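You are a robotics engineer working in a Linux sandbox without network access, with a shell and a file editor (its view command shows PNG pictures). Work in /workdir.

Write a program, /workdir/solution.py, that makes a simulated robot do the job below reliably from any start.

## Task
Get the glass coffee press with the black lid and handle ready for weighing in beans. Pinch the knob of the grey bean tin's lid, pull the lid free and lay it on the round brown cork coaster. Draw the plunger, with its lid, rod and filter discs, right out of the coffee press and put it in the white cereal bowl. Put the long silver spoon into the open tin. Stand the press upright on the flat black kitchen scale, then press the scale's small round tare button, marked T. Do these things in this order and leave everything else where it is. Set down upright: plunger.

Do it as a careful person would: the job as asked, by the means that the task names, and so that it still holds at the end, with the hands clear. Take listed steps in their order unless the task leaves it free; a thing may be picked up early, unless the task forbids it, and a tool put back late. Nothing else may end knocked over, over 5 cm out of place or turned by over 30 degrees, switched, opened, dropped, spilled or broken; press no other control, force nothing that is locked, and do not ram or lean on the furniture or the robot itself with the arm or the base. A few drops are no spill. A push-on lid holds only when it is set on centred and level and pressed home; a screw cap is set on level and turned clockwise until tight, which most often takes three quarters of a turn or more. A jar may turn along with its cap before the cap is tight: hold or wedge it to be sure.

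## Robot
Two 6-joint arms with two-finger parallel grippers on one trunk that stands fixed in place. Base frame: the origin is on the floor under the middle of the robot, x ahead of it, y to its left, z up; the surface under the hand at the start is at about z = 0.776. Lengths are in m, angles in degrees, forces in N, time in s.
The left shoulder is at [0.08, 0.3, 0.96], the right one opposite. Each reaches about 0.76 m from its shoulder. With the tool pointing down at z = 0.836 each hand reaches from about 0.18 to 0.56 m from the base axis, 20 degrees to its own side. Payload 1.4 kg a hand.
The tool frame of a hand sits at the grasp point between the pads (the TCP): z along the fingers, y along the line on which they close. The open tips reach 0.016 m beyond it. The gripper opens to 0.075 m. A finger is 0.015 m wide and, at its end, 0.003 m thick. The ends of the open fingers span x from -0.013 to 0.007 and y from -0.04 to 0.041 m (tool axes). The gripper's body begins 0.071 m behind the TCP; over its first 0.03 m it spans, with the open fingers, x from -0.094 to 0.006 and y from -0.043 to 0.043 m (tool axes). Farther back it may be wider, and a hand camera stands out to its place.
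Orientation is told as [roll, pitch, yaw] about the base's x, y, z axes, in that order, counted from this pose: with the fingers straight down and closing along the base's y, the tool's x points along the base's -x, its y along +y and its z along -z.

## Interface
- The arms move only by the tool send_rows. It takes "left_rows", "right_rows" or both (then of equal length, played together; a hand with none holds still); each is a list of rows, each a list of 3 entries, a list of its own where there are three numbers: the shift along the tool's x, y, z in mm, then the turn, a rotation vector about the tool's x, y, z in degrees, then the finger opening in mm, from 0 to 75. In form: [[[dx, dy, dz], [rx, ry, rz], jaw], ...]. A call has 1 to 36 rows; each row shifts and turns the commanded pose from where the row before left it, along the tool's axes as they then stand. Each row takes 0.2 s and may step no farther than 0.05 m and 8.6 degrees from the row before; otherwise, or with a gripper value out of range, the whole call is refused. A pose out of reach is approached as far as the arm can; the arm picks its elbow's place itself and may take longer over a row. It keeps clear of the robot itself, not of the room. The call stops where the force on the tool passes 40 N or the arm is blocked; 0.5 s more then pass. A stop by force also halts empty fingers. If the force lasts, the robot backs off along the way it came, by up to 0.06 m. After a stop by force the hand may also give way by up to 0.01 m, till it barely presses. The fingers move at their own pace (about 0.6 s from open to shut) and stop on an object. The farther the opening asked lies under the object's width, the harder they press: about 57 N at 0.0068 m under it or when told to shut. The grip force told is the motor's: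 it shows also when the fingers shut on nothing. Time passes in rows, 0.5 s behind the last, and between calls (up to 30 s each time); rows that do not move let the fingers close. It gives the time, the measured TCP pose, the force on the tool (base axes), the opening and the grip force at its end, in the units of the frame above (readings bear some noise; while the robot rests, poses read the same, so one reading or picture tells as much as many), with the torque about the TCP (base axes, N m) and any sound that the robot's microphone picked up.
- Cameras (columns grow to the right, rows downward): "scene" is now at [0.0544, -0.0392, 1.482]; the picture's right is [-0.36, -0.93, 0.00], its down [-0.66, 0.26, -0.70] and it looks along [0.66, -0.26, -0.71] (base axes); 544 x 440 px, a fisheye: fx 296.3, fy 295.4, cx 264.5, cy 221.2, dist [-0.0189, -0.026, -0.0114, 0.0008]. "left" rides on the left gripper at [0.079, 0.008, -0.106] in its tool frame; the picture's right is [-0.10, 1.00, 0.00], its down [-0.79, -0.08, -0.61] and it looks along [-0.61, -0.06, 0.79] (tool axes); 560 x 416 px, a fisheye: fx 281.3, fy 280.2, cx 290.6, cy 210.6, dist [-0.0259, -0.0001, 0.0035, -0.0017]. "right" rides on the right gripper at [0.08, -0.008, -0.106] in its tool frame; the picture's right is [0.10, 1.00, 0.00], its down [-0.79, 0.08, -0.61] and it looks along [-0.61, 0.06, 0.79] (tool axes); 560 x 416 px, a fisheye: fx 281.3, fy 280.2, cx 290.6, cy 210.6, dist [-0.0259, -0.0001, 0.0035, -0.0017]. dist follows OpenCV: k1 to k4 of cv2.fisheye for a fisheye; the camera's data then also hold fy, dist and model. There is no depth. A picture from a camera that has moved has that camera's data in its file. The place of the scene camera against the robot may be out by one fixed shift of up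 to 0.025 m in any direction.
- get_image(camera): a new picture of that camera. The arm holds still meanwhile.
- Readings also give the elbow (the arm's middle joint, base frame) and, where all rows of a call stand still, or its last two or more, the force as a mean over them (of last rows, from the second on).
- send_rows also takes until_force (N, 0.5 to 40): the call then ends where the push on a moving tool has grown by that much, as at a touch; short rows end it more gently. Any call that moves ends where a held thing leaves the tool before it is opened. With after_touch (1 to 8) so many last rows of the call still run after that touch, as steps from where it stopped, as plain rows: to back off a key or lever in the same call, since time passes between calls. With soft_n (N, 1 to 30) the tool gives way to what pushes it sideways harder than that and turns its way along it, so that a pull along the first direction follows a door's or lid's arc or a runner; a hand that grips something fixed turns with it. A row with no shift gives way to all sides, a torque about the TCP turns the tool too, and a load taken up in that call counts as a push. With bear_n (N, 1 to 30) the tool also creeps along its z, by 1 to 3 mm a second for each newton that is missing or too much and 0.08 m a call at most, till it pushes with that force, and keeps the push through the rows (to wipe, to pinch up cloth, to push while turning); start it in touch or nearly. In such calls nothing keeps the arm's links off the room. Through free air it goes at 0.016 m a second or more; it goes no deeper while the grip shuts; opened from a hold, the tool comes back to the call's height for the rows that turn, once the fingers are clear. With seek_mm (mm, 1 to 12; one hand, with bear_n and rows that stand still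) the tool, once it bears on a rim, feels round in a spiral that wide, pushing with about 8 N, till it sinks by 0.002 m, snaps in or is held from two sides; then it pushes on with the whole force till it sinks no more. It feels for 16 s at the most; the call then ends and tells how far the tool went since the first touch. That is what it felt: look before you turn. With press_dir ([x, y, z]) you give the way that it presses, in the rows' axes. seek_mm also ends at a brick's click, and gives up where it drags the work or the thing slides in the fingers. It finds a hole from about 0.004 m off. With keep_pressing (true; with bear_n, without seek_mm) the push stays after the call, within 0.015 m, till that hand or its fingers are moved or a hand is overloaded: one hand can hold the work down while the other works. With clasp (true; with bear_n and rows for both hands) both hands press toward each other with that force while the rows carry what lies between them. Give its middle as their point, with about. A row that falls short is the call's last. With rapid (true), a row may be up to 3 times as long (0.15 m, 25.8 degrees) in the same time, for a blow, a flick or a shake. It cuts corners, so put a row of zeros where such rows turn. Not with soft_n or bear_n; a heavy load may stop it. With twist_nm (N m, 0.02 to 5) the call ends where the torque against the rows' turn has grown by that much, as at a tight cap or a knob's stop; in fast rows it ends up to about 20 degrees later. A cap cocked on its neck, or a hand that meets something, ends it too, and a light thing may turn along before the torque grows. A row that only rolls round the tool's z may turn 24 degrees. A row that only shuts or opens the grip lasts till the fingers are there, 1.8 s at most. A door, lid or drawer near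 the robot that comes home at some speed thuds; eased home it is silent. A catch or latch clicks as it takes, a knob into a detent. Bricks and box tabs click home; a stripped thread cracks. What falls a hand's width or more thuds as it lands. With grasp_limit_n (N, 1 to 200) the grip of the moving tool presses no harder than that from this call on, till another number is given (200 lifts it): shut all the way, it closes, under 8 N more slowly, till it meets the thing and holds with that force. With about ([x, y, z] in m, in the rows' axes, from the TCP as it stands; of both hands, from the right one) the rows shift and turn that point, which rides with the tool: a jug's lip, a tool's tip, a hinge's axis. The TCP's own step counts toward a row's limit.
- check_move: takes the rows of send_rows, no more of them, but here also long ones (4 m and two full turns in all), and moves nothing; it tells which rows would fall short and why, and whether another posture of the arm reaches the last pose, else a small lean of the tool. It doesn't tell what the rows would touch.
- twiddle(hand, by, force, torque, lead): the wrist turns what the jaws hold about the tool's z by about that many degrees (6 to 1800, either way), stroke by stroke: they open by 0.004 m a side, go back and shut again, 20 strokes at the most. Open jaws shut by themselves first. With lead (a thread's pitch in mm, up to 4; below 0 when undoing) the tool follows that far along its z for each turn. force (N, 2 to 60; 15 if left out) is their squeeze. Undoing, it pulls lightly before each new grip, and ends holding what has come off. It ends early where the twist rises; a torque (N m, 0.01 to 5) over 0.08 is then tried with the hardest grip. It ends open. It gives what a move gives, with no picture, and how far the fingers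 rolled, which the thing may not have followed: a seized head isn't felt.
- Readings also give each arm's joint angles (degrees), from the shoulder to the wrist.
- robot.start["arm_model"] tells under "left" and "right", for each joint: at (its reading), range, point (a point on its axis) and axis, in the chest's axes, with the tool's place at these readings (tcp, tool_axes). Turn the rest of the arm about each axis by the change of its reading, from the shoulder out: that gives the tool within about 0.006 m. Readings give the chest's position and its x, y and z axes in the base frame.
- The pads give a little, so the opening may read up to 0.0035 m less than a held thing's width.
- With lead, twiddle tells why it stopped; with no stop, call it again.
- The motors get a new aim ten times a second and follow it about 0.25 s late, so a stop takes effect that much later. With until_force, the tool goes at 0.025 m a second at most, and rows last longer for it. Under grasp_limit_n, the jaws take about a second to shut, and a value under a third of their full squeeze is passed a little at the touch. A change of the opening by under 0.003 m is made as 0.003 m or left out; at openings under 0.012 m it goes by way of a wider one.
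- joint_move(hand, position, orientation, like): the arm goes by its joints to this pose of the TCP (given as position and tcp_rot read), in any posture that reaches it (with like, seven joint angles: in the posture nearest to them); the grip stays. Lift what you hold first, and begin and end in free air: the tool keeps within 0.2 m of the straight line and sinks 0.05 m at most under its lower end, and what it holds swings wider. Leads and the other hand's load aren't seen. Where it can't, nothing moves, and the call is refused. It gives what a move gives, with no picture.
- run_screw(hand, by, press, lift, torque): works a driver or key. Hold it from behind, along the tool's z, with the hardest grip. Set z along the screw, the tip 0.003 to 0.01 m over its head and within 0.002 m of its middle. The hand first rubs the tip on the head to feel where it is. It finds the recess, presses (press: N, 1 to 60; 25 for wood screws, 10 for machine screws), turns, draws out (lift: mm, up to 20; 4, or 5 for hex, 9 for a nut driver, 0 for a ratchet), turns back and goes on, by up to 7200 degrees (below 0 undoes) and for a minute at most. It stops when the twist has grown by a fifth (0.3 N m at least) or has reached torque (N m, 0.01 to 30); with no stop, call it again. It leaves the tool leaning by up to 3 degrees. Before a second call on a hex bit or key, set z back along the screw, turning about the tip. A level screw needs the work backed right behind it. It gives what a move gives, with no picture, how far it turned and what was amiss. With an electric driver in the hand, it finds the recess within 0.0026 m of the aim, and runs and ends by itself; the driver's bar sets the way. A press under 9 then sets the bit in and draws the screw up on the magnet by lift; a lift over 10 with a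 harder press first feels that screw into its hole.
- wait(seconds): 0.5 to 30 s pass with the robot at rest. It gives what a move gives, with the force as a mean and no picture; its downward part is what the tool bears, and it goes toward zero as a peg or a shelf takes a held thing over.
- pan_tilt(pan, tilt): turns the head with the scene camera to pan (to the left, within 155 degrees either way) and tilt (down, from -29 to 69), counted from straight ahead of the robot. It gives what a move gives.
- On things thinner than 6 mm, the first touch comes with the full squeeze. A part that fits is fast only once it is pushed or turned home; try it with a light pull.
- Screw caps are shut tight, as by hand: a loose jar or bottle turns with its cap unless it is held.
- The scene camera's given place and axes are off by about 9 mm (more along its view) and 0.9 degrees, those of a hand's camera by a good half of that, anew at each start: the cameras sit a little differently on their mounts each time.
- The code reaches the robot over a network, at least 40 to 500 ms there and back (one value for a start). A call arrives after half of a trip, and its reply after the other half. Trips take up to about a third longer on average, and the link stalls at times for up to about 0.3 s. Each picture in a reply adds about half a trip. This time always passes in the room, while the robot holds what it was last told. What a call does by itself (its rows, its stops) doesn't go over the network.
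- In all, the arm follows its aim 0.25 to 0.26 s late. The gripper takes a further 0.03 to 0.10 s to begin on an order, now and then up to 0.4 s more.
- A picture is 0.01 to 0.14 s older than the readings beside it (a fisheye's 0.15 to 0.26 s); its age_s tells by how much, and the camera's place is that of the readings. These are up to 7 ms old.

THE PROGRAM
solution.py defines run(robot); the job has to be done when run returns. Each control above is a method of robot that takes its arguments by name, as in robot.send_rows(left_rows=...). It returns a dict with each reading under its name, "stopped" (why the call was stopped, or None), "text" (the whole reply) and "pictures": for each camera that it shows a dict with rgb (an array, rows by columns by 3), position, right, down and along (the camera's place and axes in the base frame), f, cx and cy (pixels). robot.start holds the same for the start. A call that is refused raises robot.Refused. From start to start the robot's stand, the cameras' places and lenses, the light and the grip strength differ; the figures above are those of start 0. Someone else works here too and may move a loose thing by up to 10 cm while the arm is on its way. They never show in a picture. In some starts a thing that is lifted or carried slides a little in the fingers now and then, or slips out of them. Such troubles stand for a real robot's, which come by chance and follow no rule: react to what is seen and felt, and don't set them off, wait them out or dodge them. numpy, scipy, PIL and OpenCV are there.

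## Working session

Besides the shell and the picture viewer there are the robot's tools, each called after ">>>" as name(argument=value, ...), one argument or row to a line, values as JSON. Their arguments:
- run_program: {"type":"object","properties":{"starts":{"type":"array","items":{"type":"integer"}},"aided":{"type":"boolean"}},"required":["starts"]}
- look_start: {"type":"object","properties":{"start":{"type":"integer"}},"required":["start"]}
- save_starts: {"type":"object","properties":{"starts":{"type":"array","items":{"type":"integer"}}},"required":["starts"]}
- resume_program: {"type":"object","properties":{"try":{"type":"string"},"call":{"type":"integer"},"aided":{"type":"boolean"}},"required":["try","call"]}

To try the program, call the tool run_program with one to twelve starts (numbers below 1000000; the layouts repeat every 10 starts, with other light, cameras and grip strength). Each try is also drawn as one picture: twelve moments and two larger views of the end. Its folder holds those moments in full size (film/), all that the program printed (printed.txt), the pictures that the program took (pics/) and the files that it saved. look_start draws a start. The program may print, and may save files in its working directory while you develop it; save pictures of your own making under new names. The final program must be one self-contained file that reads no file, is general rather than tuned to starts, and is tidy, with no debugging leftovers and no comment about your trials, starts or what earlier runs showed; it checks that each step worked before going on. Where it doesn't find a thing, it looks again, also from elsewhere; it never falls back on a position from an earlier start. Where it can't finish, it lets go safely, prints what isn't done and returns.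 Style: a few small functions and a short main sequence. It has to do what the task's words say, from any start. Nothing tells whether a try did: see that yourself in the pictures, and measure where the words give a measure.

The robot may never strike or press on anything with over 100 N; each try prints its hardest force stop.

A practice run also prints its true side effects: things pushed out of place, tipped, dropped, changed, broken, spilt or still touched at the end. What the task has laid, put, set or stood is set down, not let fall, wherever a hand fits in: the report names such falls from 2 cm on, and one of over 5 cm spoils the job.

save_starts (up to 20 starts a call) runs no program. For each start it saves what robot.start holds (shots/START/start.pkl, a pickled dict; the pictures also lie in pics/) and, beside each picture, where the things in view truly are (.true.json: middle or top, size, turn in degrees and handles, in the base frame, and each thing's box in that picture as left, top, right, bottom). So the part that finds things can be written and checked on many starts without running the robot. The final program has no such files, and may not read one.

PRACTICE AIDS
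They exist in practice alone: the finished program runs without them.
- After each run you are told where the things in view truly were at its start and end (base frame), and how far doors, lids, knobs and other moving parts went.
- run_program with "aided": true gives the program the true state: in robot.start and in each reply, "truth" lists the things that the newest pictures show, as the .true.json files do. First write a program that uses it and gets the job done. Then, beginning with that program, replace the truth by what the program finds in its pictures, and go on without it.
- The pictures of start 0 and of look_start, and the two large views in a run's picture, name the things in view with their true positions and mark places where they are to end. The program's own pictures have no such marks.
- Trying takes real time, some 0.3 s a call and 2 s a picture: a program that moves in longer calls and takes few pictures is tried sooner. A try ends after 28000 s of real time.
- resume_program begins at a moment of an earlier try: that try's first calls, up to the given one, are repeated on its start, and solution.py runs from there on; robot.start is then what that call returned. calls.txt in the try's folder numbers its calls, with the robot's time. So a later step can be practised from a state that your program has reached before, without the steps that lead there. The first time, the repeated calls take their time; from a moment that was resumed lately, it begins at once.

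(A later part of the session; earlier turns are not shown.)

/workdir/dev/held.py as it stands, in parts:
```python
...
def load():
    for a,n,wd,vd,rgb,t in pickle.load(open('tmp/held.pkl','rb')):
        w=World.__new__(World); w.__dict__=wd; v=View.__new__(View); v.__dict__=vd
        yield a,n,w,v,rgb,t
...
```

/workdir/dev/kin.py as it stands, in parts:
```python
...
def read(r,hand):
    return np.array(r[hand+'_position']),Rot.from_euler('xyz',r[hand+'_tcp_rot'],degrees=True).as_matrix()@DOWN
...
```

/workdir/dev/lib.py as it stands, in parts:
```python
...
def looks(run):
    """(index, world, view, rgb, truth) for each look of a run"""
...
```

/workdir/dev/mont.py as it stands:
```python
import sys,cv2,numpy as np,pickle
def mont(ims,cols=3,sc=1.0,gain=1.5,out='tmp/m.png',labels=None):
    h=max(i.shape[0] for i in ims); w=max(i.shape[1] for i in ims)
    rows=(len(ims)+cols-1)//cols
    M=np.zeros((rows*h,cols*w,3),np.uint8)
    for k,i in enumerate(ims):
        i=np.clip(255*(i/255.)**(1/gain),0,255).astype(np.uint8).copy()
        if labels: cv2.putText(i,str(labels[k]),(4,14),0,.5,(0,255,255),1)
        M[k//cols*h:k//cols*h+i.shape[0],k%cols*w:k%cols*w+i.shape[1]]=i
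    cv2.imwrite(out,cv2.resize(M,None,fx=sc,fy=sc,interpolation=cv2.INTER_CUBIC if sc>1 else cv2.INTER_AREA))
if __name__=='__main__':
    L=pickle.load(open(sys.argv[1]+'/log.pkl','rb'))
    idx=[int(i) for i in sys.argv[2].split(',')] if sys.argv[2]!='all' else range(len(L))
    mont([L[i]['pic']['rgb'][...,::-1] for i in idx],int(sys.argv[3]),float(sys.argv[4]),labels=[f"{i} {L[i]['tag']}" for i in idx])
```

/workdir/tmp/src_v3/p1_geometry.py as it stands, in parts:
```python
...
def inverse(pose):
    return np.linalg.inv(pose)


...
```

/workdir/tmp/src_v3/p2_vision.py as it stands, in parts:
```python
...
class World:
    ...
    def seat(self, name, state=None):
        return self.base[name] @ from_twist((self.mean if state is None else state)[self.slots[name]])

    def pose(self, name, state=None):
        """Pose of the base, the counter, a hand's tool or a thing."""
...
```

```bash
cd /workdir && for s in 407 235 501 502; do echo == $s; awk '/GRIP spoon/{p=1} /released/{p=0} p' runs/064_start$s/out.txt | grep -v 'look\|search' | cut -c1-170 | head -44; done; echo; sed -n 140,165p runs/064_start405/out.txt | cut -c1-170
```

```text
== 407
GRIP spoon left z [-0.    0.57 -0.82] turn 0.0 cpu 34
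    . reach 91 l 182.6 err [ 0 -1 -1] 0.3 lag [ 0.  -0.5 -0.3  0.3 -0.1 -0.4] Fz 2.1 w 0.0325 q [  0  10 122  10  91  96]
  spoon True 0.70 (-6,-2,-2 y1)
    . reach 93 l 184.7 err [0 1 0] 0.3 lag [ 0.  -0.7  0.6  0.5 -0.  -0.2] Fz 1.1 w 0.0325 q [ -1  27 118  -2  91  96]
  spoon True 0.69 (-6,-2,-2 y1)
    . move 95 l 187.7 err [ 2 -1  5] 0.8 lag [-0.1 -1.2  0.5  0.4 -0.2  0. ] Fz 3.6 w 0.0325 q [  0  36 112  -6  92  96]
    . bear 96 l 188.9 -2.5 lag [-0.1 -2.  -0.4 -1.4 -0.6  0.4] Fz 5.4 w 0.0322 q [  0  36 112  -6  92  96]
    . steer [4. 0. 0.] [0.5697, 0.2642, 0.8092] [-7.4, -0.3, 8.2]
    . steer [4. 0. 0.] [0.5707, 0.2642, 0.8089] [-5.1, 0.7, 9.1]
    . steer [ 0.  0. -9.] [0.5704, 0.2643, 0.8079] [-11.9, 0.9, 14.6]
    !! 100 {'stopped': 'stopped in row 1 (left hand): the force on the tool passed its limit at 40 N (the readings are from after the stop); the commanded pose is now the
TROUBLE stopped in row 1 (left hand): the force on the tool passed its limit at 40 N (the readings are from after the stop); the commanded pose is now the measured one
    . set_jaw 102 l 196.8 12.5 lag [ 0.  -0.2  0.1 -2.8 -0.1  0.1] Fz -1.9 w 0.0129 q [ -1  37 109  -5  91  96]
    . set_jaw 103 l 198.2 16 lag [ 0.  -0.1 -0.1 -2.5 -0.1  0. ] Fz -0.8 w 0.016 q [ -1  37 109  -5  91  96]
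    . set_jaw 104 l 199.9 32 lag [ 0.  -0.1  0.  -3.  -0.1  0.1] Fz -1.5 w 0.0319 q [ -1  37 109  -6  91  96]
    . move 105 l 202.5 err [ 9  0 11] 3.0 lag [-0.2  0.  -0.5 -2.9 -0.3 -0.1] Fz -1.0 w 0.0319 q [ -1  27 115  -4  91  96]
GRIP spoon left z [ 0.34  0.54 -0.77] turn 0.0 cpu 46
    . reach 122 l 245.1 err [0 2 2] 0.4 lag [ 0.1 -0.7  0.2  1.   0.5 -0.8] Fz 0.7 w 0.0319 q [-19  31  98  25  57  69]
  spoon True 0.69 (-6,9,-2 y1 t0/14)
    . reach 124 l 247.3 err [ 0 -1  0] 0.3 lag [-0.  -0.9  1.  -0.1 -0.2  0.1] Fz 1.9 w 0.0319 q [-14  44  94  15  58  72]
  spoon True 0.68 (-3,9,-2 y-2 t0/14)
    . move 126 l 250.4 err [-2  3  8] 0.3 lag [-0.7 -1.8  0.7  1.  -0.  -0. ] Fz 4.5 w 0.0319 q [-12  52  84  16  58  71]
    . bear 127 l 251.6 -2.5 lag [-0.8 -2.4 -0.4  0.5 -1.7  0.2] Fz 6.5 w 0.0319 q [-12  52  84  17  58  71]
    . steer [ 7. -1.  0.] [0.5911, 0.2836, 0.8066] [-8.8, 0.3, 8.8]
    . steer [ 6. -1.  0.] [0.592, 0.2833, 0.8061] [-11.3, 1.6, 9.3]
    . steer [ 5. -1.  0.] [0.5941, 0.2832, 0.8058] [-12.0, 3.2, 9.0]
    . steer [ 0.  0. -8.] [0.594, 0.2837, 0.805] [-11.5, 4.2, 12.0]
    . set_jaw 132 l 259.6 0 lag [-0.4 -2.1 -0.7 -0.7 -1.8  0.2] Fz 4.8 w 0.0025 q [-11  57  77  17  58  72]
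    . set_jaw 133 l 261.1 0 lag [-0.3 -2.2 -0.7 -0.7 -1.7  0.2] Fz 5.3 w 0.002 q [-11  57  77  17  58  72]
    . bear 134 l 262.6 0.3 lag [-0.1 -1.1 -0.1  0.2 -0.1 -0.1] Fz 4.0 w 0.002 q [-10  57  77  17  58  72]
    . move 135 l 264.8 err [-1  1 -4] 0.8 lag [ 0.2  1.4  0.   0.3 -0.   0. ] Fz -2.5 w 0.002 q [-11  53  76  23  58  72]
    . set_jaw 136 l 266.3 0 lag [ 0.2  1.4  0.   0.3 -0.   0. ] Fz -3.0 w 0.002 q [-11  53  76  23  58  72]
      route room 89/89 obst 14 up 0.15 0.00 cpu 0.1
    . reach 138 l 271.9 err [2 0 0] 0.4 lag [-0.1  0.9 -0.9  1.6  0.7  0.2] Fz -0.6 w 0.002 q [  3   9 126 -32  54  36]
    . move 141 l 273.9 err [ 1  0 -1] 0.3 lag [ 0.3  0.9 -0.8  1.4  0.4 -0.5] Fz -0.9 w 0.002 q [  2   8 127 -33  53  36]
    . move 142 l 278.1 err [-2  1 -2] 0.5 lag [-0.3 -0.7 -0.1  1.2 -0.4 -0.5] Fz 2.0 w 0.002 q [  4  24 136 -58  55  37]
    . settle 142 l 278.1 err [-2  1 -2] 0.5 lag [-0.3 -0.7 -0.1  1.2 -0.4 -0.5] Fz 2.0 w 0.002 q [  4  24 136 -58  55  37]
    . move 143 l 279.8 err [ 0 -1  2] 0.4 lag [-0.1 -0.7 -0.3  0.6 -0.4 -0.1] Fz 2.5 w 0.002 q [  4  27 137 -63  55  38]
    . bear 144 l 280.9 0.0 lag [-0.2 -0.6 -0.3 -0.1 -0.4 -0.1] Fz 2.5 w 0.002 q [  4  27 137 -63  55  37]
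    . set_jaw 146 l 283.6 12.5 lag [-0.1 -0.1 -0.   0.1 -0.1 -0. ] Fz -1.1 w 0.0129 q [  4  27 137 -63  55  37]
    . set_jaw 147 l 285.0 16 lag [-0.1 -0.  -0.   0.1 -0.1 -0. ] Fz -0.5 w 0.016 q [  4  27 137 -63  55  37]
    . set_jaw 148 l 286.7 32 lag [-0.1 -0.  -0.   0.1 -0.1 -0. ] Fz -0.9 w 0.0319 q [  4  27 137 -63  55  37]
    . move 149 l 289.3 err [ 0  1 -1] 0.5 lag [ 0.2  0.5 -0.3  0.5  0.7  0.5] Fz -2.3 w 0.0319 q [ -1  20 145 -63  50  36]
== 235
GRIP spoon left z [-0.    0.57 -0.82] turn 0.0 cpu 33
    . reach 91 l 175.6 err [-1  2 -1] 0.5 lag [ 0.  -0.7  0.   0.  -0.  -0.5] Fz 3.8 w 0.0322 q [  4   3 134   5  93  90]
  spoon True 0.68 (1,6,-2 y1)
    . reach 93 l 177.7 err [0 1 1] 0.2 lag [-0.1 -0.7  0.5  0.4  0.3 -0.3] Fz 1.7 w 0.0322 q [  4  22 129 -10  93  91]
  spoon True 0.67 (1,6,-2 y1)
    . move 95 l 180.7 err [0 0 5] 0.4 lag [-0.  -1.4  0.5  1.  -0.   0. ] Fz 5.6 w 0.0326 q [  4  32 124 -14  93  91]
    . bear 96 l 181.9 -2.5 lag [-0.1 -2.2 -0.2 -0.8 -0.5  0.3] Fz 7.8 w 0.0322 q [  4  32 124 -14  93  91]
    . steer [ 5. -0.  0.] [0.5237, 0.2352, 0.795] [-8.2, 0.6, 11.0]
    . steer [ 5. -0.  0.] [0.5246, 0.2351, 0.7945] [-11.6, 2.6, 12.9]
    . steer [ 5. -0.  0.] [0.5252, 0.2352, 0.7939] [-13.1, 1.4, 15.2]
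    . steer [ 0.  0. -9.] [0.5252, 0.2353, 0.7931] [-17.4, 2.8, 21.4]
    !! 101 {'stopped': 'stopped in row 1 (left hand): the force on the tool passed its limit at 42 N (the readings are from after the stop); the commanded pose is now the
TROUBLE stopped in row 1 (left hand): the force on the tool passed its limit at 42 N (the readings are from after the stop); the commanded pose is now the measured one
    . set_jaw 103 l 191.8 12.5 lag [-0.  -0.1  0.  -1.9 -0.1  0.2] Fz -0.9 w 0.0126 q [  3  34 120 -11  90  90]
    . set_jaw 104 l 193.2 16 lag [-0.1 -0.1  0.  -1.9 -0.1  0.1] Fz -1.9 w 0.0155 q [  3  34 120 -11  90  90]
    . set_jaw 105 l 194.8 32 lag [-0.  -0.1 -0.3 -2.2 -0.   0.2] Fz -1.4 w 0.0314 q [  3  34 120 -11  90  90]
    . move 106 l 197.4 err [8 0 9] 2.7 lag [ 0.1  0.1 -0.4 -2.8  0.1  0.4] Fz -2.0 w 0.0314 q [  3  23 125  -9  90  90]
GRIP spoon left z [ 0.34  0.54 -0.77] turn 0.0 cpu 45
    . reach 123 l 238.3 err [-1  2 -1] 0.3 lag [-0.  -0.5 -0.4  0.7  0.6 -0.6] Fz -0.2 w 0.0314 q [-17  30 103  27  55  51]
  spoon True 0.68 (3,5,-2 y-1)
    . reach 125 l 240.4 err [-1 -1  0] 0.4 lag [-0.1 -1.   1.3 -0.3 -0.2  0.1] Fz 1.3 w 0.0314 q [-10  44  95  20  55  52]
  spoon True 0.69 (3,5,-2 y-1)
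    . move 127 l 243.3 err [-1  5  8] 0.6 lag [-0.8 -1.9  0.7  1.9 -0.5 -0.4] Fz 6.5 w 0.0314 q [-8 50 92 16 56 55]
    . bear 128 l 244.5 -2.5 lag [-0.9 -2.3 -0.4  1.9 -2.1  0. ] Fz 8.4 w 0.0314 q [-8 50 91 17 56 55]
    . steer [ 6. -3.  0.] [0.5428, 0.2417, 0.7884] [-9.2, 2.9, 8.5]
    . steer [ 5. -3.  0.] [0.5436, 0.2414, 0.7882] [-9.7, 5.2, 9.7]
    . steer [ 4. -2.  0.] [0.5442, 0.241, 0.7878] [-10.8, 5.3, 10.3]
    . steer [ 0.  0. -9.] [0.5442, 0.2414, 0.7867] [-13.0, 5.8, 14.2]
    . set_jaw 133 l 252.4 0 lag [-0.6 -2.3 -0.4  0.5 -2.2 -0.1] Fz 7.1 w 0.0026 q [-6 54 86 17 56 56]
    . set_jaw 134 l 253.8 0 lag [-0.7 -2.3 -0.3  0.  -2.3  0.2] Fz 5.2 w 0.0019 q [-6 54 86 16 56 57]
    . bear 135 l 255.0 0.3 lag [-0.2 -1.4  0.2  0.3 -0.5 -0.3] Fz 2.6 w 0.0019 q [-6 54 86 15 56 57]
    . move 136 l 257.2 err [-1  0 -4] 0.7 lag [ 0.2  1.2  0.2 -0.1 -0.1 -0.2] Fz -3.0 w 0.0019 q [-6 50 85 22 56 57]
    . set_jaw 137 l 258.6 0 lag [ 0.2  1.2  0.2 -0.1 -0.1 -0.2] Fz -3.3 w 0.0019 q [-6 50 85 22 56 57]
      route room 93/95 obst 14 up 0.14 0.00 cpu 0.1
    . reach 139 l 263.8 err [-1  1 -1] 0.4 lag [-0.3  0.6 -0.3  1.3 -0.3  0. ] Fz 0.0 w 0.0019 q [ 16  -1 126 -11  80  32]
    . move 142 l 265.5 err [-1  0  0] 0.3 lag [-0.1  0.6 -0.3  1.1  0.3 -0.5] Fz -1.3 w 0.0019 q [ 17  -2 126 -11  80  33]
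    . move 143 l 269.7 err [-1  2 -1] 0.6 lag [-0.4 -0.7 -0.4  1.8 -0.4 -0.5] Fz 1.5 w 0.0019 q [ 18  11 140 -36  82  34]
    . settle 143 l 269.7 err [-1  2 -1] 0.6 lag [-0.4 -0.7 -0.4  1.8 -0.4 -0.5] Fz 1.5 w 0.0019 q [ 18  11 140 -36  82  34]
    . move 144 l 271.3 err [-1  1  1] 0.1 lag [-0.4 -0.9 -0.3  1.4 -0.5 -0.4] Fz 2.2 w 0.0019 q [ 19  14 141 -41  82  34]
    . bear 145 l 272.3 0.0 lag [-0.3 -0.6  0.   0.1 -0.5 -0.3] Fz 1.6 w 0.0019 q [ 19  14 141 -42  82  34]
    . set_jaw 147 l 274.9 12.5 lag [-0.2 -0.1 -0.   0.3 -0.1 -0. ] Fz -1.0 w 0.0129 q [ 18  14 141 -42  82  34]
    . set_jaw 148 l 276.3 16 lag [-0.2 -0.1 -0.1  0.3 -0.1 -0. ] Fz -1.9 w 0.0159 q [ 19  14 141 -42  82  34]
    . set_jaw 149 l 277.9 32 lag [-0.2 -0.  -0.   0.2 -0.1 -0. ] Fz -2.3 w 0.0318 q [ 19  14 141 -42  82  34]
    . move 150 l 280.5 err [-1  1  1] 0.4 lag [-0.2  0.2 -0.3 -0.4 -0.2  0.5] Fz -2.2 w 0.0318 q [ 17   2 149 -37  80  33]
== 501
GRIP spoon left z [-0.    0.57 -0.82] turn 0.0 cpu 33
    . reach 91 l 211.6 err [ 1  0 -2] 0.4 lag [-0.1 -0.3 -0.6  0.5  0.2 -0.2] Fz 1.8 w 0.0318 q [  5  20 111  15  90  89]
  spoon True 0.70 (-3,2,-2 y0)
    . reach 93 l 214.5 err [-1  0  1] 0.2 lag [ 0.2 -0.8  0.8  0.3  0.3  0.5] Fz 1.6 w 0.0318 q [  5  35 104   6  89  88]
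  spoon True 0.69 (-1,2,-2 y0)
    . move 95 l 218.4 err [1 1 6] 0.7 lag [-0.  -1.4  0.7  0.4 -0.1  0.2] Fz 3.4 w 0.0318 q [ 5 44 97  4 88 87]
    . bear 96 l 220.0 -2.5 lag [ 0.  -2.2 -0.1 -1.4 -0.6  0.5] Fz 5.5 w 0.0318 q [ 5 45 97  4 88 87]
    . steer [ 4. -0.  0.] [0.5954, 0.2088, 0.7968] [-7.8, 0.8, 6.7]
    . steer [ 0.  0. -9.] [0.5954, 0.2075, 0.7963] [-12.0, 2.3, 12.4]
    . set_jaw 99 l 226.3 0 lag [-0.2 -2.4 -0.1 -2.  -0.9  0.4] Fz 6.1 w 0.0022 q [ 4 46 96  2 88 87]
    . set_jaw 100 l 228.1 0 lag [-0.2 -2.4 -0.1 -2.3 -0.9  0.5] Fz 4.5 w 0.0019 q [ 4 46 96  2 88 87]
    . bear 101 l 229.6 0.3 lag [-0.2 -1.3  0.5 -0.1 -0.3  0.1] Fz 1.7 w 0.0019 q [ 4 46 95  2 88 87]
    . move 102 l 232.2 err [-2  1 -5] 0.7 lag [-0.   1.   0.9 -0.4  0.1  0.4] Fz -1.7 w 0.0019 q [ 4 42 95  8 88 87]
    . set_jaw 103 l 233.9 0 lag [-0.   1.   0.9 -0.4  0.1  0.4] Fz -2.9 w 0.0019 q [ 4 42 95  8 88 87]
      route room 158/159 obst 17 up 0.07 0.04 cpu 0.1
    . reach 105 l 240.6 err [-1  0 -3] 0.1 lag [-0.2 -0.3  0.   0.5  0.4  0.3] Fz 0.8 w 0.0019 q [ 16  16 120 -34  74  30]
    . move 108 l 243.6 err [-1  0 -2] 0.3 lag [-0.1  0.   0.8  0.1  0.2  0.1] Fz -0.6 w 0.0019 q [ 16  16 120 -34  74  30]
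    . move 109 l 248.2 err [-1  0 -4] 0.6 lag [-0.2 -0.2 -0.2  1.  -0.4 -0.6] Fz 2.4 w 0.0019 q [ 17  31 129 -56  75  30]
    . settle 110 l 249.6 err [ 0  1 -1] 0.4 lag [-0.3 -0.  -0.   0.6 -0.3 -0.3] Fz 1.9 w 0.0019 q [ 17  31 128 -57  75  30]
    . move 111 l 251.5 err [ 0 -1  1] 0.2 lag [-0.1 -0.5 -0.3  0.7 -0.2  0.3] Fz 2.1 w 0.0019 q [ 18  33 129 -60  75  30]
    . bear 112 l 252.9 0.0 lag [-0.2 -0.5 -0.3  0.1 -0.3  0.3] Fz 1.5 w 0.0019 q [ 18  33 129 -60  75  30]
    . set_jaw 114 l 256.2 12.5 lag [-0.1  0.  -0.1 -0.1 -0.1  0.1] Fz 0.7 w 0.0126 q [ 18  33 129 -60  75  30]
    . set_jaw 115 l 257.9 16 lag [-0.1  0.  -0.1 -0.1 -0.   0.1] Fz 0.7 w 0.0155 q [ 18  33 129 -60  75  30]
    . set_jaw 116 l 259.9 32 lag [-0.  -0.1 -0.  -0.5 -0.3  0.1] Fz 1.5 w 0.0314 q [ 18  33 129 -61  75  30]
    . move 117 l 262.9 err [ 0  0 -2] 0.3 lag [ 0.1  0.9 -0.5  0.4  0.1  0.5] Fz -3.2 w 0.0318 q [ 16  27 140 -65  73  30]
== 502
GRIP spoon left z [ 0.17  0.56 -0.81] turn 0.0 cpu 63
    . reach 135 l 295.2 err [-1  1 -2] 0.5 lag [-0.2 -0.1 -0.7  0.6  0.5 -0.2] Fz 1.5 w 0.0323 q [-96 -12 147  16  76  84]
  spoon True 0.70 (18,-5,-1 y0)
    . reach 137 l 297.3 err [2 1 1] 0.9 lag [-0.  -0.6  0.4  0.1 -0.   0.1] Fz 2.3 w 0.0323 q [-92  13 141  -5  76  83]
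  spoon False 0.00 
TROUBLE the spoon isn't where it was
  spoon True 0.75 (6,0,1 y3 t0/14)
  not yet spoon
  stroke spoon 1.55 left [ 0.    0.42 -0.91] [-0.045  0.014  0.004]
  grip cost spoon 3.96 left
  grip cost spoon 3.96 left
GRIP spoon left z [ 0.17  0.56 -0.81] turn 0.0 cpu 75
    . reach 157 l 341.5 err [-3  0 -1] 0.6 lag [-0.2 -0.5 -0.5  0.5  0.3 -0.2] Fz 2.7 w 0.0323 q [-96   4 131  15  75  82]
  spoon True 0.70 (6,-3,1 y2 t0/14)
    . reach 159 l 343.5 err [ 0 -1  1] 0.3 lag [-0.2 -1.1  0.8  0.4 -0.1 -0.1] Fz 1.3 w 0.0323 q [-92  23 126   1  77  84]
  spoon True 0.69 (6,-3,1 y1 t0/14)
    . move 161 l 346.5 err [-1  2 11] 1.1 lag [-0.5 -2.2  0.4  1.2 -0.6 -0.1] Fz 7.8 w 0.0323 q [-91  32 120  -3  76  84]
    . bear 162 l 347.7 -2.5 lag [-0.5 -2.9  0.  -0.6 -1.5  0.4] Fz 11.0 w 0.0323 q [-91  32 120  -3  76  85]
    . steer [ 0.  0. -9.] [0.1329, 0.745, 0.8025] [-4.2, -9.1, 16.2]
    . set_jaw 164 l 351.9 0 lag [-0.5 -2.2 -0.5 -2.5 -1.9  0.6] Fz 6.5 w 0.0024 q [-91  34 119  -7  76  85]
    . set_jaw 165 l 353.3 0 lag [-0.5 -2.1 -0.5 -2.7 -1.9  0.6] Fz 6.7 w 0.0017 q [-91  34 119  -7  76  85]
    . bear 166 l 354.5 0.3 lag [-0.5 -1.3 -0.  -0.7 -0.8  0. ] Fz 3.2 w 0.0017 q [-91  34 119  -7  76  85]
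    . move 167 l 356.7 err [ 2 -2 -3] 0.8 lag [-0.   0.9  0.5  0.1  0.1 -0.1] Fz -2.5 w 0.0017 q [-91  29 118   0  76  85]
    . set_jaw 168 l 358.1 0 lag [-0.   0.9  0.5  0.1  0.1 -0.1] Fz -2.9 w 0.0017 q [-91  29 118   0  76  85]
      route room 31/34 obst 38 up 0.06 0.00 cpu 0.1
    . reach 170 l 363.3 err [1 0 0] 0.4 lag [-0.1  0.7 -0.2  0.4  0.4  0.1] Fz -0.9 w 0.0017 q [-77  -9 136  -9  52  22]
    . move 173 l 365.0 err [ 0  0 -1] 0.0 lag [ 0.2  0.7 -0.1 -0.4  0.4  0.3] Fz -0.4 w 0.0017 q [-78 -10 136  -8  52  21]
    . move 174 l 369.2 err [ 0  0 -2] 0.3 lag [-0.1 -0.1 -0.2  0.3 -0.  -0.1] Fz 2.2 w 0.0017 q [-76   5 151 -38  54  22]
    . settle 174 l 369.2 err [ 0  0 -2] 0.3 lag [-0.1 -0.1 -0.2  0.3 -0.  -0.1] Fz 2.2 w 0.0017 q [-76   5 151 -38  54  22]
    . move 175 l 370.8 err [ 1  0 -1] 0.2 lag [-0.  -0.1 -0.4  0.4  0.4  0.2] Fz 4.8 w 0.0017 q [-76   9 152 -43  54  22]
    . bear 176 l 371.8 0.0 lag [ 0.  -0.2 -0.5  0.5  0.3  0.2] Fz 1.5 w 0.0017 q [-76   9 152 -43  54  22]
    . set_jaw 178 l 374.4 12.5 lag [ 0.  -0.  -0.   0.1  0.1 -0. ] Fz 0.2 w 0.0126 q [-76   9 152 -43  54  22]
    . set_jaw 179 l 375.9 16 lag [ 0.  -0.1 -0.   0.1  0.1 -0. ] Fz 1.0 w 0.0156 q [-76   9 152 -43  54  22]
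    . set_jaw 180 l 377.5 32 lag [ 0.  -0.  -0.  -0.3 -0.5 -0. ] Fz 1.6 w 0.0316 q [-76   9 152 -43  53  22]
    . move 181 l 380.1 err [ 0 -1  0] 0.2 lag [ 0.2  0.5 -0.1 -1.1  0.4  0.5] Fz -0.8 w 0.0316 q [-83  -2 157 -36  47  18]

  look 31 left left:0.80/117 coaster:0.00/11w0.15(0,5,-1) 
  spoon True 0.69 (-4,10,-2 y1 t0/14)
    . move 127 l 263.7 err [1 3 7] 0.7 lag [-0.6 -1.7  0.7  0.9 -0.4 -0.1] Fz 5.1 w 0.0318 q [ -7  43 105   1  62  71]
    . bear 128 l 265.1 -2.5 lag [-0.6 -2.3 -0.1  0.  -1.9  0.2] Fz 7.4 w 0.0318 q [ -7  43 105   1  62  71]
    . steer [ 4. -1.  0.] [0.5459, 0.2469, 0.8012] [-8.5, 2.5, 8.9]
    . steer [ 0.  0. -9.] [0.5462, 0.2476, 0.8003] [-8.1, 4.9, 11.8]
    . set_jaw 131 l 270.3 0 lag [-0.2 -2.1 -0.5 -0.9 -2.1  0.6] Fz 5.3 w 0.0021 q [ -7  45 103   0  61  72]
    . set_jaw 132 l 271.8 0 lag [-0.2 -2.  -0.6 -0.8 -2.1  0.5] Fz 5.8 w 0.0021 q [ -7  45 103   0  61  72]
    . bear 133 l 273.1 0.3 lag [-0.2 -1.2  0.1  0.1 -0.7  0. ] Fz 1.8 w 0.0021 q [ -7  45 103  -1  61  72]
    . move 134 l 275.5 err [-2  0 -4] 0.2 lag [-0.2  0.8  1.3 -1.3  0.   0.3] Fz -3.5 w 0.0021 q [ -7  40 103   5  62  72]
    . set_jaw 135 l 277.0 0 lag [-0.2  0.8  1.3 -1.3  0.   0.3] Fz -3.0 w 0.0021 q [ -7  40 103   5  62  72]
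  look 32 left  
      route room 26/26 obst 0 up 0.13 0.00 cpu 0.1
    . reach 137 l 282.4 err [-1  0 -1] 0.4 lag [-0.1  0.6 -0.1  0.8  0.2  0.4] Fz 0.6 w 0.0021 q [ 17  -2 126  -9  81  33]
  look 33 left scale:0.86/30(1,2,-1 y0) 
  look 34 scene lid:0.65/115(-2,6,0) plunger:0.81/94(0,0,-3) press:0.80/176(-1,0,-2 y0) scale:0.81/103(1,2,-1 y0) tin:0.63/81(0,2,-1) bowl:0.72/53(-1,-2,-1) 
    . move 140 l 284.6 err [0 1 0] 0.2 lag [ 0.1  0.6  0.4  0.8  0.5 -0.3] Fz -1.3 w 0.0021 q [ 17  -3 126 -10  80  33]
    . move 141 l 288.9 err [ 0  0 -1] 0.4 lag [-0.  -0.4 -0.3  0.8  0.2 -0.3] Fz 0.9 w 0.0021 q [ 19   9 140 -35  83  34]
    . settle 141 l 288.9 err [ 0  0 -1] 0.4 lag [-0.  -0.4 -0.3  0.8  0.2 -0.3] Fz 0.9 w 0.0021 q [ 19   9 140 -35  83  34]
    . move 142 l 290.7 err [ 0 -2  3] 0.4 lag [-0.  -0.9 -0.5  1.1  0.3 -0. ] Fz 2.9 w 0.0021 q [ 20  12 141 -39  82  34]
    . bear 143 l 291.9 0.0 lag [-0.1 -0.6 -0.  -0.5  0.3  0. ] Fz 2.2 w 0.0021 q [ 20  12 141 -41  82  34]
    . set_jaw 145 l 294.7 12.5 lag [-0.  -0.1 -0.1  0.1  0.1  0. ] Fz 0.3 w 0.0123 q [ 20  12 141 -41  82  34]
    . set_jaw 146 l 296.3 16 lag [-0.  -0.1 -0.1  0.1  0.1 -0. ] Fz -0.6 w 0.0161 q [ 20  12 141 -41  82  34]
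    . set_jaw 147 l 298.0 32 lag [-0.1 -0.  -0.1  0.1  0.1 -0. ] Fz 0.3 w 0.0322 q [ 20  12 141 -41  82  34]
    . move 148 l 300.8 err [1 0 0] 0.4 lag [ 0.2  0.7 -0.4 -0.9  0.5  0.7] Fz -2.4 w 0.0322 q [ 18   0 149 -36  81  34]
  released lid(-2,6,0) plunger(0,0,-3) press(-1,0,-2 y0) scale(1,2,-1 y0) tin(0,2,-1) coaster(0,5,-1) bowl(-1,-2,-1) spoon(-8,5,14 y7 t64/52)
```

```bash
cd /workdir && cat dev/w2.py; cat dev/w6.py; cat dev/pics.py; ls dev; cat runs/064_start503/calls.txt | sed -n 76,84p | cut -c1-400
```

```text
from lib import *
D=[]
for f in sorted(glob.glob('runs/*/log.pkl')):
    if int(f[5:8])<20: continue
    try: seq=[x for x in looks(f[:-8])]
    except Exception as e: print(f,e); continue
    o=[]
    for k,(n,w,v,rgb,t) in enumerate(seq):
        h=w.holder.get('spoon')
        if h in SIDE and v.camera==h and 'spoon' in t:
            P=w.pose('spoon'); s=t['spoon']; off=w.pose('tin')[:3,3]+[0,0,.045]-np.array(t['bean tin']['centre'])
            c=apply(inverse(P),np.array(s['centre'])+off)-[0,0,.008]
            foot=min(apply(P,p)[:,2].min() for p,_ in SHAPES['spoon'])
            o.append('w%.1f t%.0f/%d c(%.0f,%.0f,%.0f)'%(v.opening[h]*1000,tilt_of(P),s['tilt'],*c*1000))
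            D.append((f[5:-8],n,w,v,rgb,t))
    e=seq[-1][-1] if seq else {}
    if 'spoon' in e:
        d=np.subtract(e['spoon']['centre'],e['bean tin']['centre'])*1000
        print('%-14s'%f[5:-8],' | '.join(o),'END r%.0f z%.0f t%d'%(np.hypot(*d[:2]),d[2],e['spoon']['tilt']))
pickle.dump([(a,n,w.__dict__,v.__dict__,rgb,t) for a,n,w,v,rgb,t in D],open('tmp/held.pkl','wb'))
from ideal import *
for k in list(STANDS)+[(0.472,0.111,-96),(0.494,0.117,-88),(0.435,0.138,-91),(0.446,0.091,-91)]:
    w=ideal(k,2); c,h,g=best_grip(w,SPOON,[])
    if c==np.inf: print(k,'none'); continue
    o=[]
    for width in (.002,.008):
        held=pinched_spoon(inverse(g),width); cs,seat=best_seat(Space(w,h,0,['spoon']),SPOON,inverse(held),GIVE)
        T=w.pose('tin')@seat@inverse(held)
        o.append('seat %.1f t%.0f toolz %s q %s'%(cs,tilt_of(seat),np.round(T[:3,2],1),np.round(np.degrees(solve_joints(h,T))).astype(int)))
    print(k,h[0],'%.1f'%c,np.round(g[:3,2],2),'|',' | '.join(o))
import sys,pickle
sys.path.insert(0,'/workdir/dev')
from mont import mont
L=[(a['camera'],r) for c,a,r,t in pickle.load(open(sys.argv[1]+'/log.pkl','rb')) if c=='get_image']
idx=[int(i) for i in sys.argv[2].split(',')] if sys.argv[2]!='all' else range(len(L))
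mont([L[i][1]['pictures'][L[i][0]]['rgb'][...,::-1] for i in idx],int(sys.argv[3]),float(sys.argv[4]),labels=[f"{i} {L[i][0]}" for i in idx])
S.json
aid_spoon.py
cam.py
debug.py
e1.py
e10.py
e11.py
e12.py
e2.py
e3.py
e4.py
e5.py
e6.py
e7.py
e8.py
e9.py
ed.py
force_back.py
force_far.py
force_lean.py
held.py
ideal.py
kin.py
last.sh
lay.py
lay2.py
lib.py
lochits.py
mc.py
mkspoon.py
mkx.py
mont.py
mp.py
pics.py
rig0.py
slides.py
smoke.py
sum.sh
t0.py
t1.py
t10.py
t11.py
t12.py
t13.py
t14.py
t15.py
t16.py
t17.py
t18.py
t2.py
t20.py
t21.py
t22.py
t23.py
t24.py
t25.py
t26.py
t27.py
t28.py
t29.py
t3.py
t30.py
t31.py
t32.py
t33.py
t34.py
t35.py
t36.py
t4.py
t40.py
t41.py
t42.py
t43.py
t44.py
t45.py
t46.py
t47.py
t48.py
t49.py
t5.py
t6.py
t7.py
t8.py
t9.py
tr.py
tr2.py
tr3.py
u1.py
u10.py
u2.py
u3.py
u4.py
u5.py
u6.py
u7.py
u8.py
u9.py
v1.py
v10.py
v11.py
v2.py
v3.py
v4.py
v5.py
v6.py
v7.py
v8.py
v9.py
vis.py
w1.py
w2.py
w3.py
w4.py
w5.py
w6.py
x1.py
x2.py
76 136.6 s get_image
77 137.0 s get_image
78 138.5 s send_rows
79 144.9 s send_rows
80 146.5 s send_rows
81 148.2 s send_rows
82 149.8 s send_rows
83 151.4 s send_rows
84 153.1 s send_rows
```

```bash
cd /workdir && cat > dev/y1.py <<'E'
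import pickle,sys
L=pickle.load(open(sys.argv[1]+'/log.pkl','rb'))
h=sys.argv[4]
for i in range(int(sys.argv[2]),int(sys.argv[3])):
    c,a,r,t=L[i]
    if c=='get_image': continue
    print(i,c,r['time_s'],r[h+'_position'],r[h+'_tcp_rot'],'F',r[h+'_force'],'T',r[h+'_torque'],'w',r[h+'_width'],r[h+'_gripper_force'],r[h+'_joint angles'],r['stopped'])
E
cat dev/lib.py | head -30; for s in 405 407 235 501; do PYTHONPATH=dev python -c "
from lib import *
sys.argv=['','runs/064_start$s','95','104','left']; exec(open('dev/y1.py').read())" | cut -c1-220; echo; done
```

```text
import sys,pickle,glob,time,json
sys.path.insert(0,'/workdir/dev')
from mont import mont
LAST={}
def DEBUG(view,scores): LAST.update(scores)
for f in sorted(glob.glob('/workdir/src/p*.py')): exec(compile(open(f).read(),f,'exec'))
np.set_printoptions(suppress=True,linewidth=200)
TRUE=dict(press='plunger',tin='bean tin',coaster='coaster',bowl='cereal bowl',scale='kitchen scale',spoon='spoon')
def truepose(T,m):
    z=[T[k]['foot_top_z'][0] for k in ('bean tin','coaster','cereal bowl','kitchen scale') if k in T][0]
    t=T[TRUE[m]]; return shift(*t['centre'][:2],z)@spin(2,np.radians(t['yaw']))
def overlay(w,v,rgb):
    im=rgb[...,::-1].copy(); names=w.things+([v.camera] if v.camera in SIDE else [])
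    for n,P in zip(names,w.in_camera(v,names,w.mean)):
        for u,vv in v.project(apply(P,w.contour(v,n,P)[0])):
            if 0<=u<im.shape[1]-1 and 0<=vv<im.shape[0]-1: im[int(round(vv)),int(round(u))]=(0,255,0)
    return im
def fmt(sc): return ' '.join(f'{k}:{a/max(b,1):.2f}/{b}' for k,(a,b,*_) in sc.items())
def shot(s):
    st=pickle.load(open(f'shots/{s}/start.pkl','rb')); th={}
    for f in glob.glob(f'shots/{s}/pics/*.true.json'):
        for t in json.load(open(f))['things']: th[t['name']]=t
    return st,th
def looks(run):
    """(index, world, view, rgb, truth) for each look of a run"""
    L=pickle.load(open(run+'/log.pkl','rb')); n=-1; last=L[0][2]
    for c,a,r,t in L:
        if c!='get_image': last=r; continue
        n+=1
        if 'world' in a:



Traceback (most recent call last):
  File "<string>", line 2, in <module>
    from lib import *
  File "/workdir/dev/lib.py", line 3, in <module>
    from mont import mont
  File "/workdir/dev/mont.py", line 1, in <module>
    import sys,cv2,numpy as np,pickle
ModuleNotFoundError: No module named 'cv2'
Traceback (most recent call last):
  File "<string>", line 2, in <module>
    from lib import *
  File "/workdir/dev/lib.py", line 3, in <module>
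    from mont import mont
  File "/workdir/dev/mont.py", line 1, in <module>
    import sys,cv2,numpy as np,pickle
ModuleNotFoundError: No module named 'cv2'
Traceback (most recent call last):
  File "<string>", line 2, in <module>
    from lib import *
  File "/workdir/dev/lib.py", line 3, in <module>
    from mont import mont
  File "/workdir/dev/mont.py", line 1, in <module>
    import sys,cv2,numpy as np,pickle
ModuleNotFoundError: No module named 'cv2'
Traceback (most recent call last):
  File "<string>", line 2, in <module>
    from lib import *
  File "/workdir/dev/lib.py", line 3, in <module>
    from mont import mont
  File "/workdir/dev/mont.py", line 1, in <module>
    import sys,cv2,numpy as np,pickle
ModuleNotFoundError: No module named 'cv2'
```

```bash
cd /workdir && sed -i 's/^import pickle,sys/from lib import */' dev/y1.py; for s in 405 407 235 501; do python dev/y1.py runs/064_start$s 95 104 left | cut -c1-200; echo; done
```

```text
95 send_rows 197.4 [0.5255, 0.233, 0.8064] [-38.6, -1.6, 87.9] F [-8.1, 1.4, 7.0] T [0.06, 0.1, 0.11] w 0.0325 0.6 [3.6, 30.6, 0.0, 122.7, -11.9, 92.2, 90.2] None
96 send_rows 198.8 [0.5252, 0.2327, 0.8055] [-38.4, -1.7, 87.9] F [-4.3, 0.8, 8.2] T [0.06, 0.23, 0.09] w 0.0322 0.0 [3.7, 30.6, 0.0, 122.7, -11.7, 92.3, 90.2] None
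97 send_rows 200.1 [0.5257, 0.2323, 0.805] [-37.4, -1.7, 87.6] F [-8.6, 0.7, 10.4] T [0.08, 0.25, 0.09] w 0.0322 0.1 [3.6, 30.9, 0.0, 121.5, -9.8, 92.1, 90.0] None
98 send_rows 201.4 [0.5265, 0.2318, 0.8043] [-36.3, -1.6, 87.3] F [-11.3, 2.3, 12.8] T [0.11, 0.44, 0.05] w 0.0322 0.1 [3.6, 31.3, 0.0, 120.1, -7.6, 91.7, 89.7] None
99 send_rows 202.5 [0.5273, 0.232, 0.8038] [-35.4, -1.5, 87.1] F [-13.5, 2.5, 15.3] T [0.14, 0.41, 0.12] w 0.0325 0.7 [3.5, 31.6, 0.0, 119.0, -6.0, 91.5, 89.6] None
100 send_rows 203.9 [0.5271, 0.2321, 0.8027] [-35.4, -1.0, 86.9] F [-17.9, 4.1, 20.9] T [0.19, 0.65, 0.11] w 0.0325 0.6 [3.3, 31.9, 0.0, 119.0, -6.2, 90.9, 89.5] None
101 send_rows 205.3 [0.5256, 0.2321, 0.8034] [-35.0, -0.3, 86.6] F [0.7, -0.2, 0.0] T [0.07, 0.1, 0.03] w 0.0227 0.0 [2.9, 31.7, 0.0, 119.0, -5.6, 89.9, 89.4] stopped in row 1 (left hand): the force o
102 send_rows 206.8 [0.535, 0.2314, 0.8109] [-37.5, -0.3, 86.9] F [-1.7, -0.1, -0.6] T [0.0, 0.0, 0.07] w 0.0 8.3 [3.0, 31.6, 0.0, 118.7, -7.8, 90.1, 89.7] None
103 send_rows 208.6 [0.5352, 0.2308, 0.811] [-37.6, -0.3, 86.9] F [0.1, 0.4, -1.5] T [0.01, 0.06, 0.0] w 0.0129 0.1 [3.1, 31.6, 0.0, 118.7, -7.9, 90.2, 89.8] None

95 send_rows 187.7 [0.5695, 0.264, 0.8107] [-38.2, 2.3, 95.8] F [-4.9, -0.5, 3.6] T [-0.02, 0.13, -0.03] w 0.0325 0.0 [-0.4, 36.1, 0.0, 111.8, -6.1, 91.5, 95.7] None
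96 send_rows 188.9 [0.5692, 0.2645, 0.8094] [-37.8, 2.2, 95.9] F [-4.3, 0.4, 5.4] T [0.07, 0.14, 0.01] w 0.0322 0.0 [-0.4, 36.2, 0.0, 111.6, -5.6, 91.7, 95.7] None
97 send_rows 190.0 [0.5697, 0.2642, 0.8092] [-37.0, 2.1, 95.9] F [-7.4, -0.3, 8.2] T [0.05, 0.16, 0.0] w 0.0325 0.0 [-0.4, 36.5, 0.0, 110.6, -4.1, 91.7, 95.7] None
98 send_rows 191.1 [0.5707, 0.2642, 0.8089] [-36.1, 2.0, 95.9] F [-5.1, 0.7, 9.1] T [-0.01, 0.21, 0.01] w 0.0325 0.1 [-0.4, 36.8, 0.0, 109.3, -2.2, 91.6, 95.7] None
99 send_rows 192.3 [0.5704, 0.2643, 0.8079] [-36.1, 2.1, 95.9] F [-11.9, 0.9, 14.6] T [0.14, 0.37, 0.1] w 0.0325 0.0 [-0.4, 36.9, 0.0, 109.4, -2.4, 91.5, 95.7] None
100 send_rows 193.4 [0.5711, 0.2645, 0.809] [-36.2, 2.6, 95.7] F [0.4, -0.2, 1.5] T [0.04, 0.08, 0.02] w 0.0263 0.0 [-0.6, 36.9, 0.0, 109.3, -2.5, 90.9, 95.6] stopped in row 1 (left hand): the force o
101 send_rows 195.1 [0.5812, 0.2648, 0.8174] [-39.2, 3.1, 95.6] F [1.7, 0.6, 0.7] T [0.17, 0.08, -0.02] w 0.0 0.0 [-0.7, 36.9, 0.0, 109.3, -5.5, 90.7, 95.7] None
102 send_rows 196.8 [0.5804, 0.2643, 0.8175] [-39.1, 3.0, 95.6] F [-0.1, -0.1, -1.9] T [0.0, -0.02, -0.05] w 0.0129 0.0 [-0.6, 36.8, 0.0, 109.3, -5.3, 90.8, 95.7] None
103 send_rows 198.2 [0.5801, 0.264, 0.8173] [-38.9, 2.9, 95.5] F [-1.4, -0.2, -0.8] T [0.02, -0.07, -0.04] w 0.016 0.1 [-0.6, 36.8, 0.0, 109.2, -5.1, 90.8, 95.7] None

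95 send_rows 180.7 [0.5238, 0.2349, 0.7965] [-38.7, -1.5, 88.8] F [-6.8, 1.2, 5.6] T [0.03, 0.08, 0.05] w 0.0326 0.7 [3.5, 31.9, 0.0, 123.8, -14.3, 92.6, 90.8] None
96 send_rows 181.9 [0.5233, 0.235, 0.7958] [-38.4, -1.5, 88.7] F [-4.2, 0.8, 7.8] T [0.04, 0.18, 0.06] w 0.0322 0.1 [3.5, 32.1, 0.0, 123.6, -14.1, 92.6, 90.8] None
97 send_rows 183.1 [0.5237, 0.2352, 0.795] [-37.6, -1.5, 88.7] F [-8.2, 0.6, 11.0] T [0.07, 0.22, 0.02] w 0.0322 0.1 [3.5, 32.2, 0.0, 122.7, -12.6, 92.5, 90.8] None
98 send_rows 184.4 [0.5246, 0.2351, 0.7945] [-36.5, -1.4, 88.5] F [-11.6, 2.6, 12.9] T [0.06, 0.3, 0.08] w 0.0326 0.4 [3.4, 32.5, 0.0, 121.4, -10.4, 92.2, 90.7] None
99 send_rows 185.5 [0.5252, 0.2352, 0.7939] [-35.6, -1.2, 88.3] F [-13.1, 1.4, 15.2] T [0.14, 0.39, 0.1] w 0.0326 0.0 [3.2, 32.8, 0.0, 120.3, -8.7, 91.9, 90.5] None
100 send_rows 186.7 [0.5252, 0.2353, 0.7931] [-35.5, -0.9, 88.2] F [-17.4, 2.8, 21.4] T [0.21, 0.72, 0.14] w 0.0326 0.0 [3.1, 33.0, 0.0, 120.3, -8.8, 91.5, 90.5] None
101 send_rows 188.9 [0.5261, 0.2356, 0.79] [-35.4, -0.5, 87.5] F [-0.1, -0.3, 0.9] T [0.04, 0.12, 0.02] w 0.0089 0.0 [2.7, 33.9, 0.0, 119.9, -9.1, 90.5, 89.9] stopped in row 1 (left hand): the force o
102 send_rows 190.2 [0.5308, 0.2355, 0.7942] [-36.7, -0.3, 87.6] F [-0.6, 0.0, -2.0] T [0.01, 0.02, -0.03] w 0.0026 4.7 [2.6, 33.7, 0.0, 119.8, -10.2, 90.4, 90.0] None
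103 send_rows 191.8 [0.5328, 0.235, 0.7958] [-37.4, -0.3, 87.6] F [1.0, -0.2, -0.9] T [0.01, 0.05, -0.01] w 0.0126 0.1 [2.7, 33.7, 0.0, 119.8, -10.9, 90.4, 90.0] None

95 send_rows 218.4 [0.5954, 0.2084, 0.7981] [-35.2, -0.1, 82.3] F [-6.2, 0.4, 3.4] T [0.05, 0.05, 0.06] w 0.0318 0.7 [4.5, 44.5, 0.0, 96.8, 3.5, 88.3, 87.4] None
96 send_rows 220.0 [0.5951, 0.2085, 0.797] [-35.0, -0.2, 82.3] F [-2.9, -0.1, 5.5] T [0.05, 0.07, 0.03] w 0.0318 0.0 [4.6, 44.6, 0.0, 96.7, 3.7, 88.4, 87.4] None
97 send_rows 221.4 [0.5954, 0.2088, 0.7968] [-34.6, -0.2, 82.4] F [-7.8, 0.8, 6.7] T [0.08, 0.08, 0.11] w 0.0318 0.1 [4.5, 44.8, 0.0, 96.1, 4.5, 88.4, 87.3] None
98 send_rows 222.7 [0.5954, 0.2075, 0.7963] [-34.6, 0.1, 82.1] F [-12.0, 2.3, 12.4] T [0.18, 0.19, 0.14] w 0.0318 0.0 [4.6, 44.9, 0.0, 96.1, 4.3, 88.1, 87.3] None
99 send_rows 226.3 [0.6022, 0.2093, 0.7918] [-35.9, 0.0, 82.3] F [-4.2, 1.1, 6.1] T [0.05, 0.01, -0.01] w 0.0022 9.6 [4.3, 46.4, 0.0, 95.5, 2.3, 88.0, 87.3] None
100 send_rows 228.1 [0.6029, 0.209, 0.7919] [-36.1, 0.0, 82.3] F [-6.1, 0.6, 4.5] T [0.02, 0.04, -0.02] w 0.0019 59.2 [4.3, 46.4, 0.0, 95.5, 2.0, 88.0, 87.3] None
101 send_rows 229.6 [0.6035, 0.2084, 0.7925] [-36.2, 0.1, 82.3] F [-5.4, 0.6, 1.7] T [0.06, -0.06, -0.05] w 0.0019 59.2 [4.4, 46.4, 0.0, 95.4, 2.0, 87.9, 87.4] None
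102 send_rows 232.2 [0.6004, 0.2095, 0.8219] [-35.5, -0.2, 82.5] F [-0.8, -0.2, -1.7] T [-0.04, -0.06, 0.01] w 0.0019 58.9 [4.4, 42.2, 0.0, 94.6, 7.8, 88.3, 87.3] None
103 send_rows 233.9 [0.6004, 0.2095, 0.8219] [-35.5, -0.2, 82.5] F [-0.5, -0.1, -2.9] T [-0.01, 0.0, -0.01] w 0.0019 58.7 [4.4, 42.2, 0.0, 94.6, 7.8, 88.3, 87.3] None
```

```bash
cd /workdir && python dev/pics.py runs/064_start503 10,13,14,16 2 1.3; python - <<'E'
import sys; sys.path.insert(0,'dev')
from lib import *
for n,w,v,rgb,t in looks('runs/064_start503'):
    if n in (10,11,13,14,15,16):
        print(n,w.holder['plunger'],np.round(inverse(w.base['plunger'])[:3,3]*1000),np.round(inverse(w.seat('plunger'))[:3,3]*1000),t['plunger']['centre'],t['plunger'].get('tilt'),t['coffee press']['centre'], np.round(w.pose('right')[:3,3],3))
E
ls runs/064_start503; cat runs/064_start503/printed.txt | head
```

```text
10 press [   0.    0. -215.] [  -0.   -0. -215.] [0.451, -0.108, 0.904] 0 [0.448, -0.135, 0.867] [ 0.415 -0.128  1.011]
calls.txt
film
film.png
log.pkl
out.txt
pics
printed.txt
solution.pyTraceback (most recent call last):
  File "<stdin>", line 5, in <module>
KeyError: 'plunger'
```

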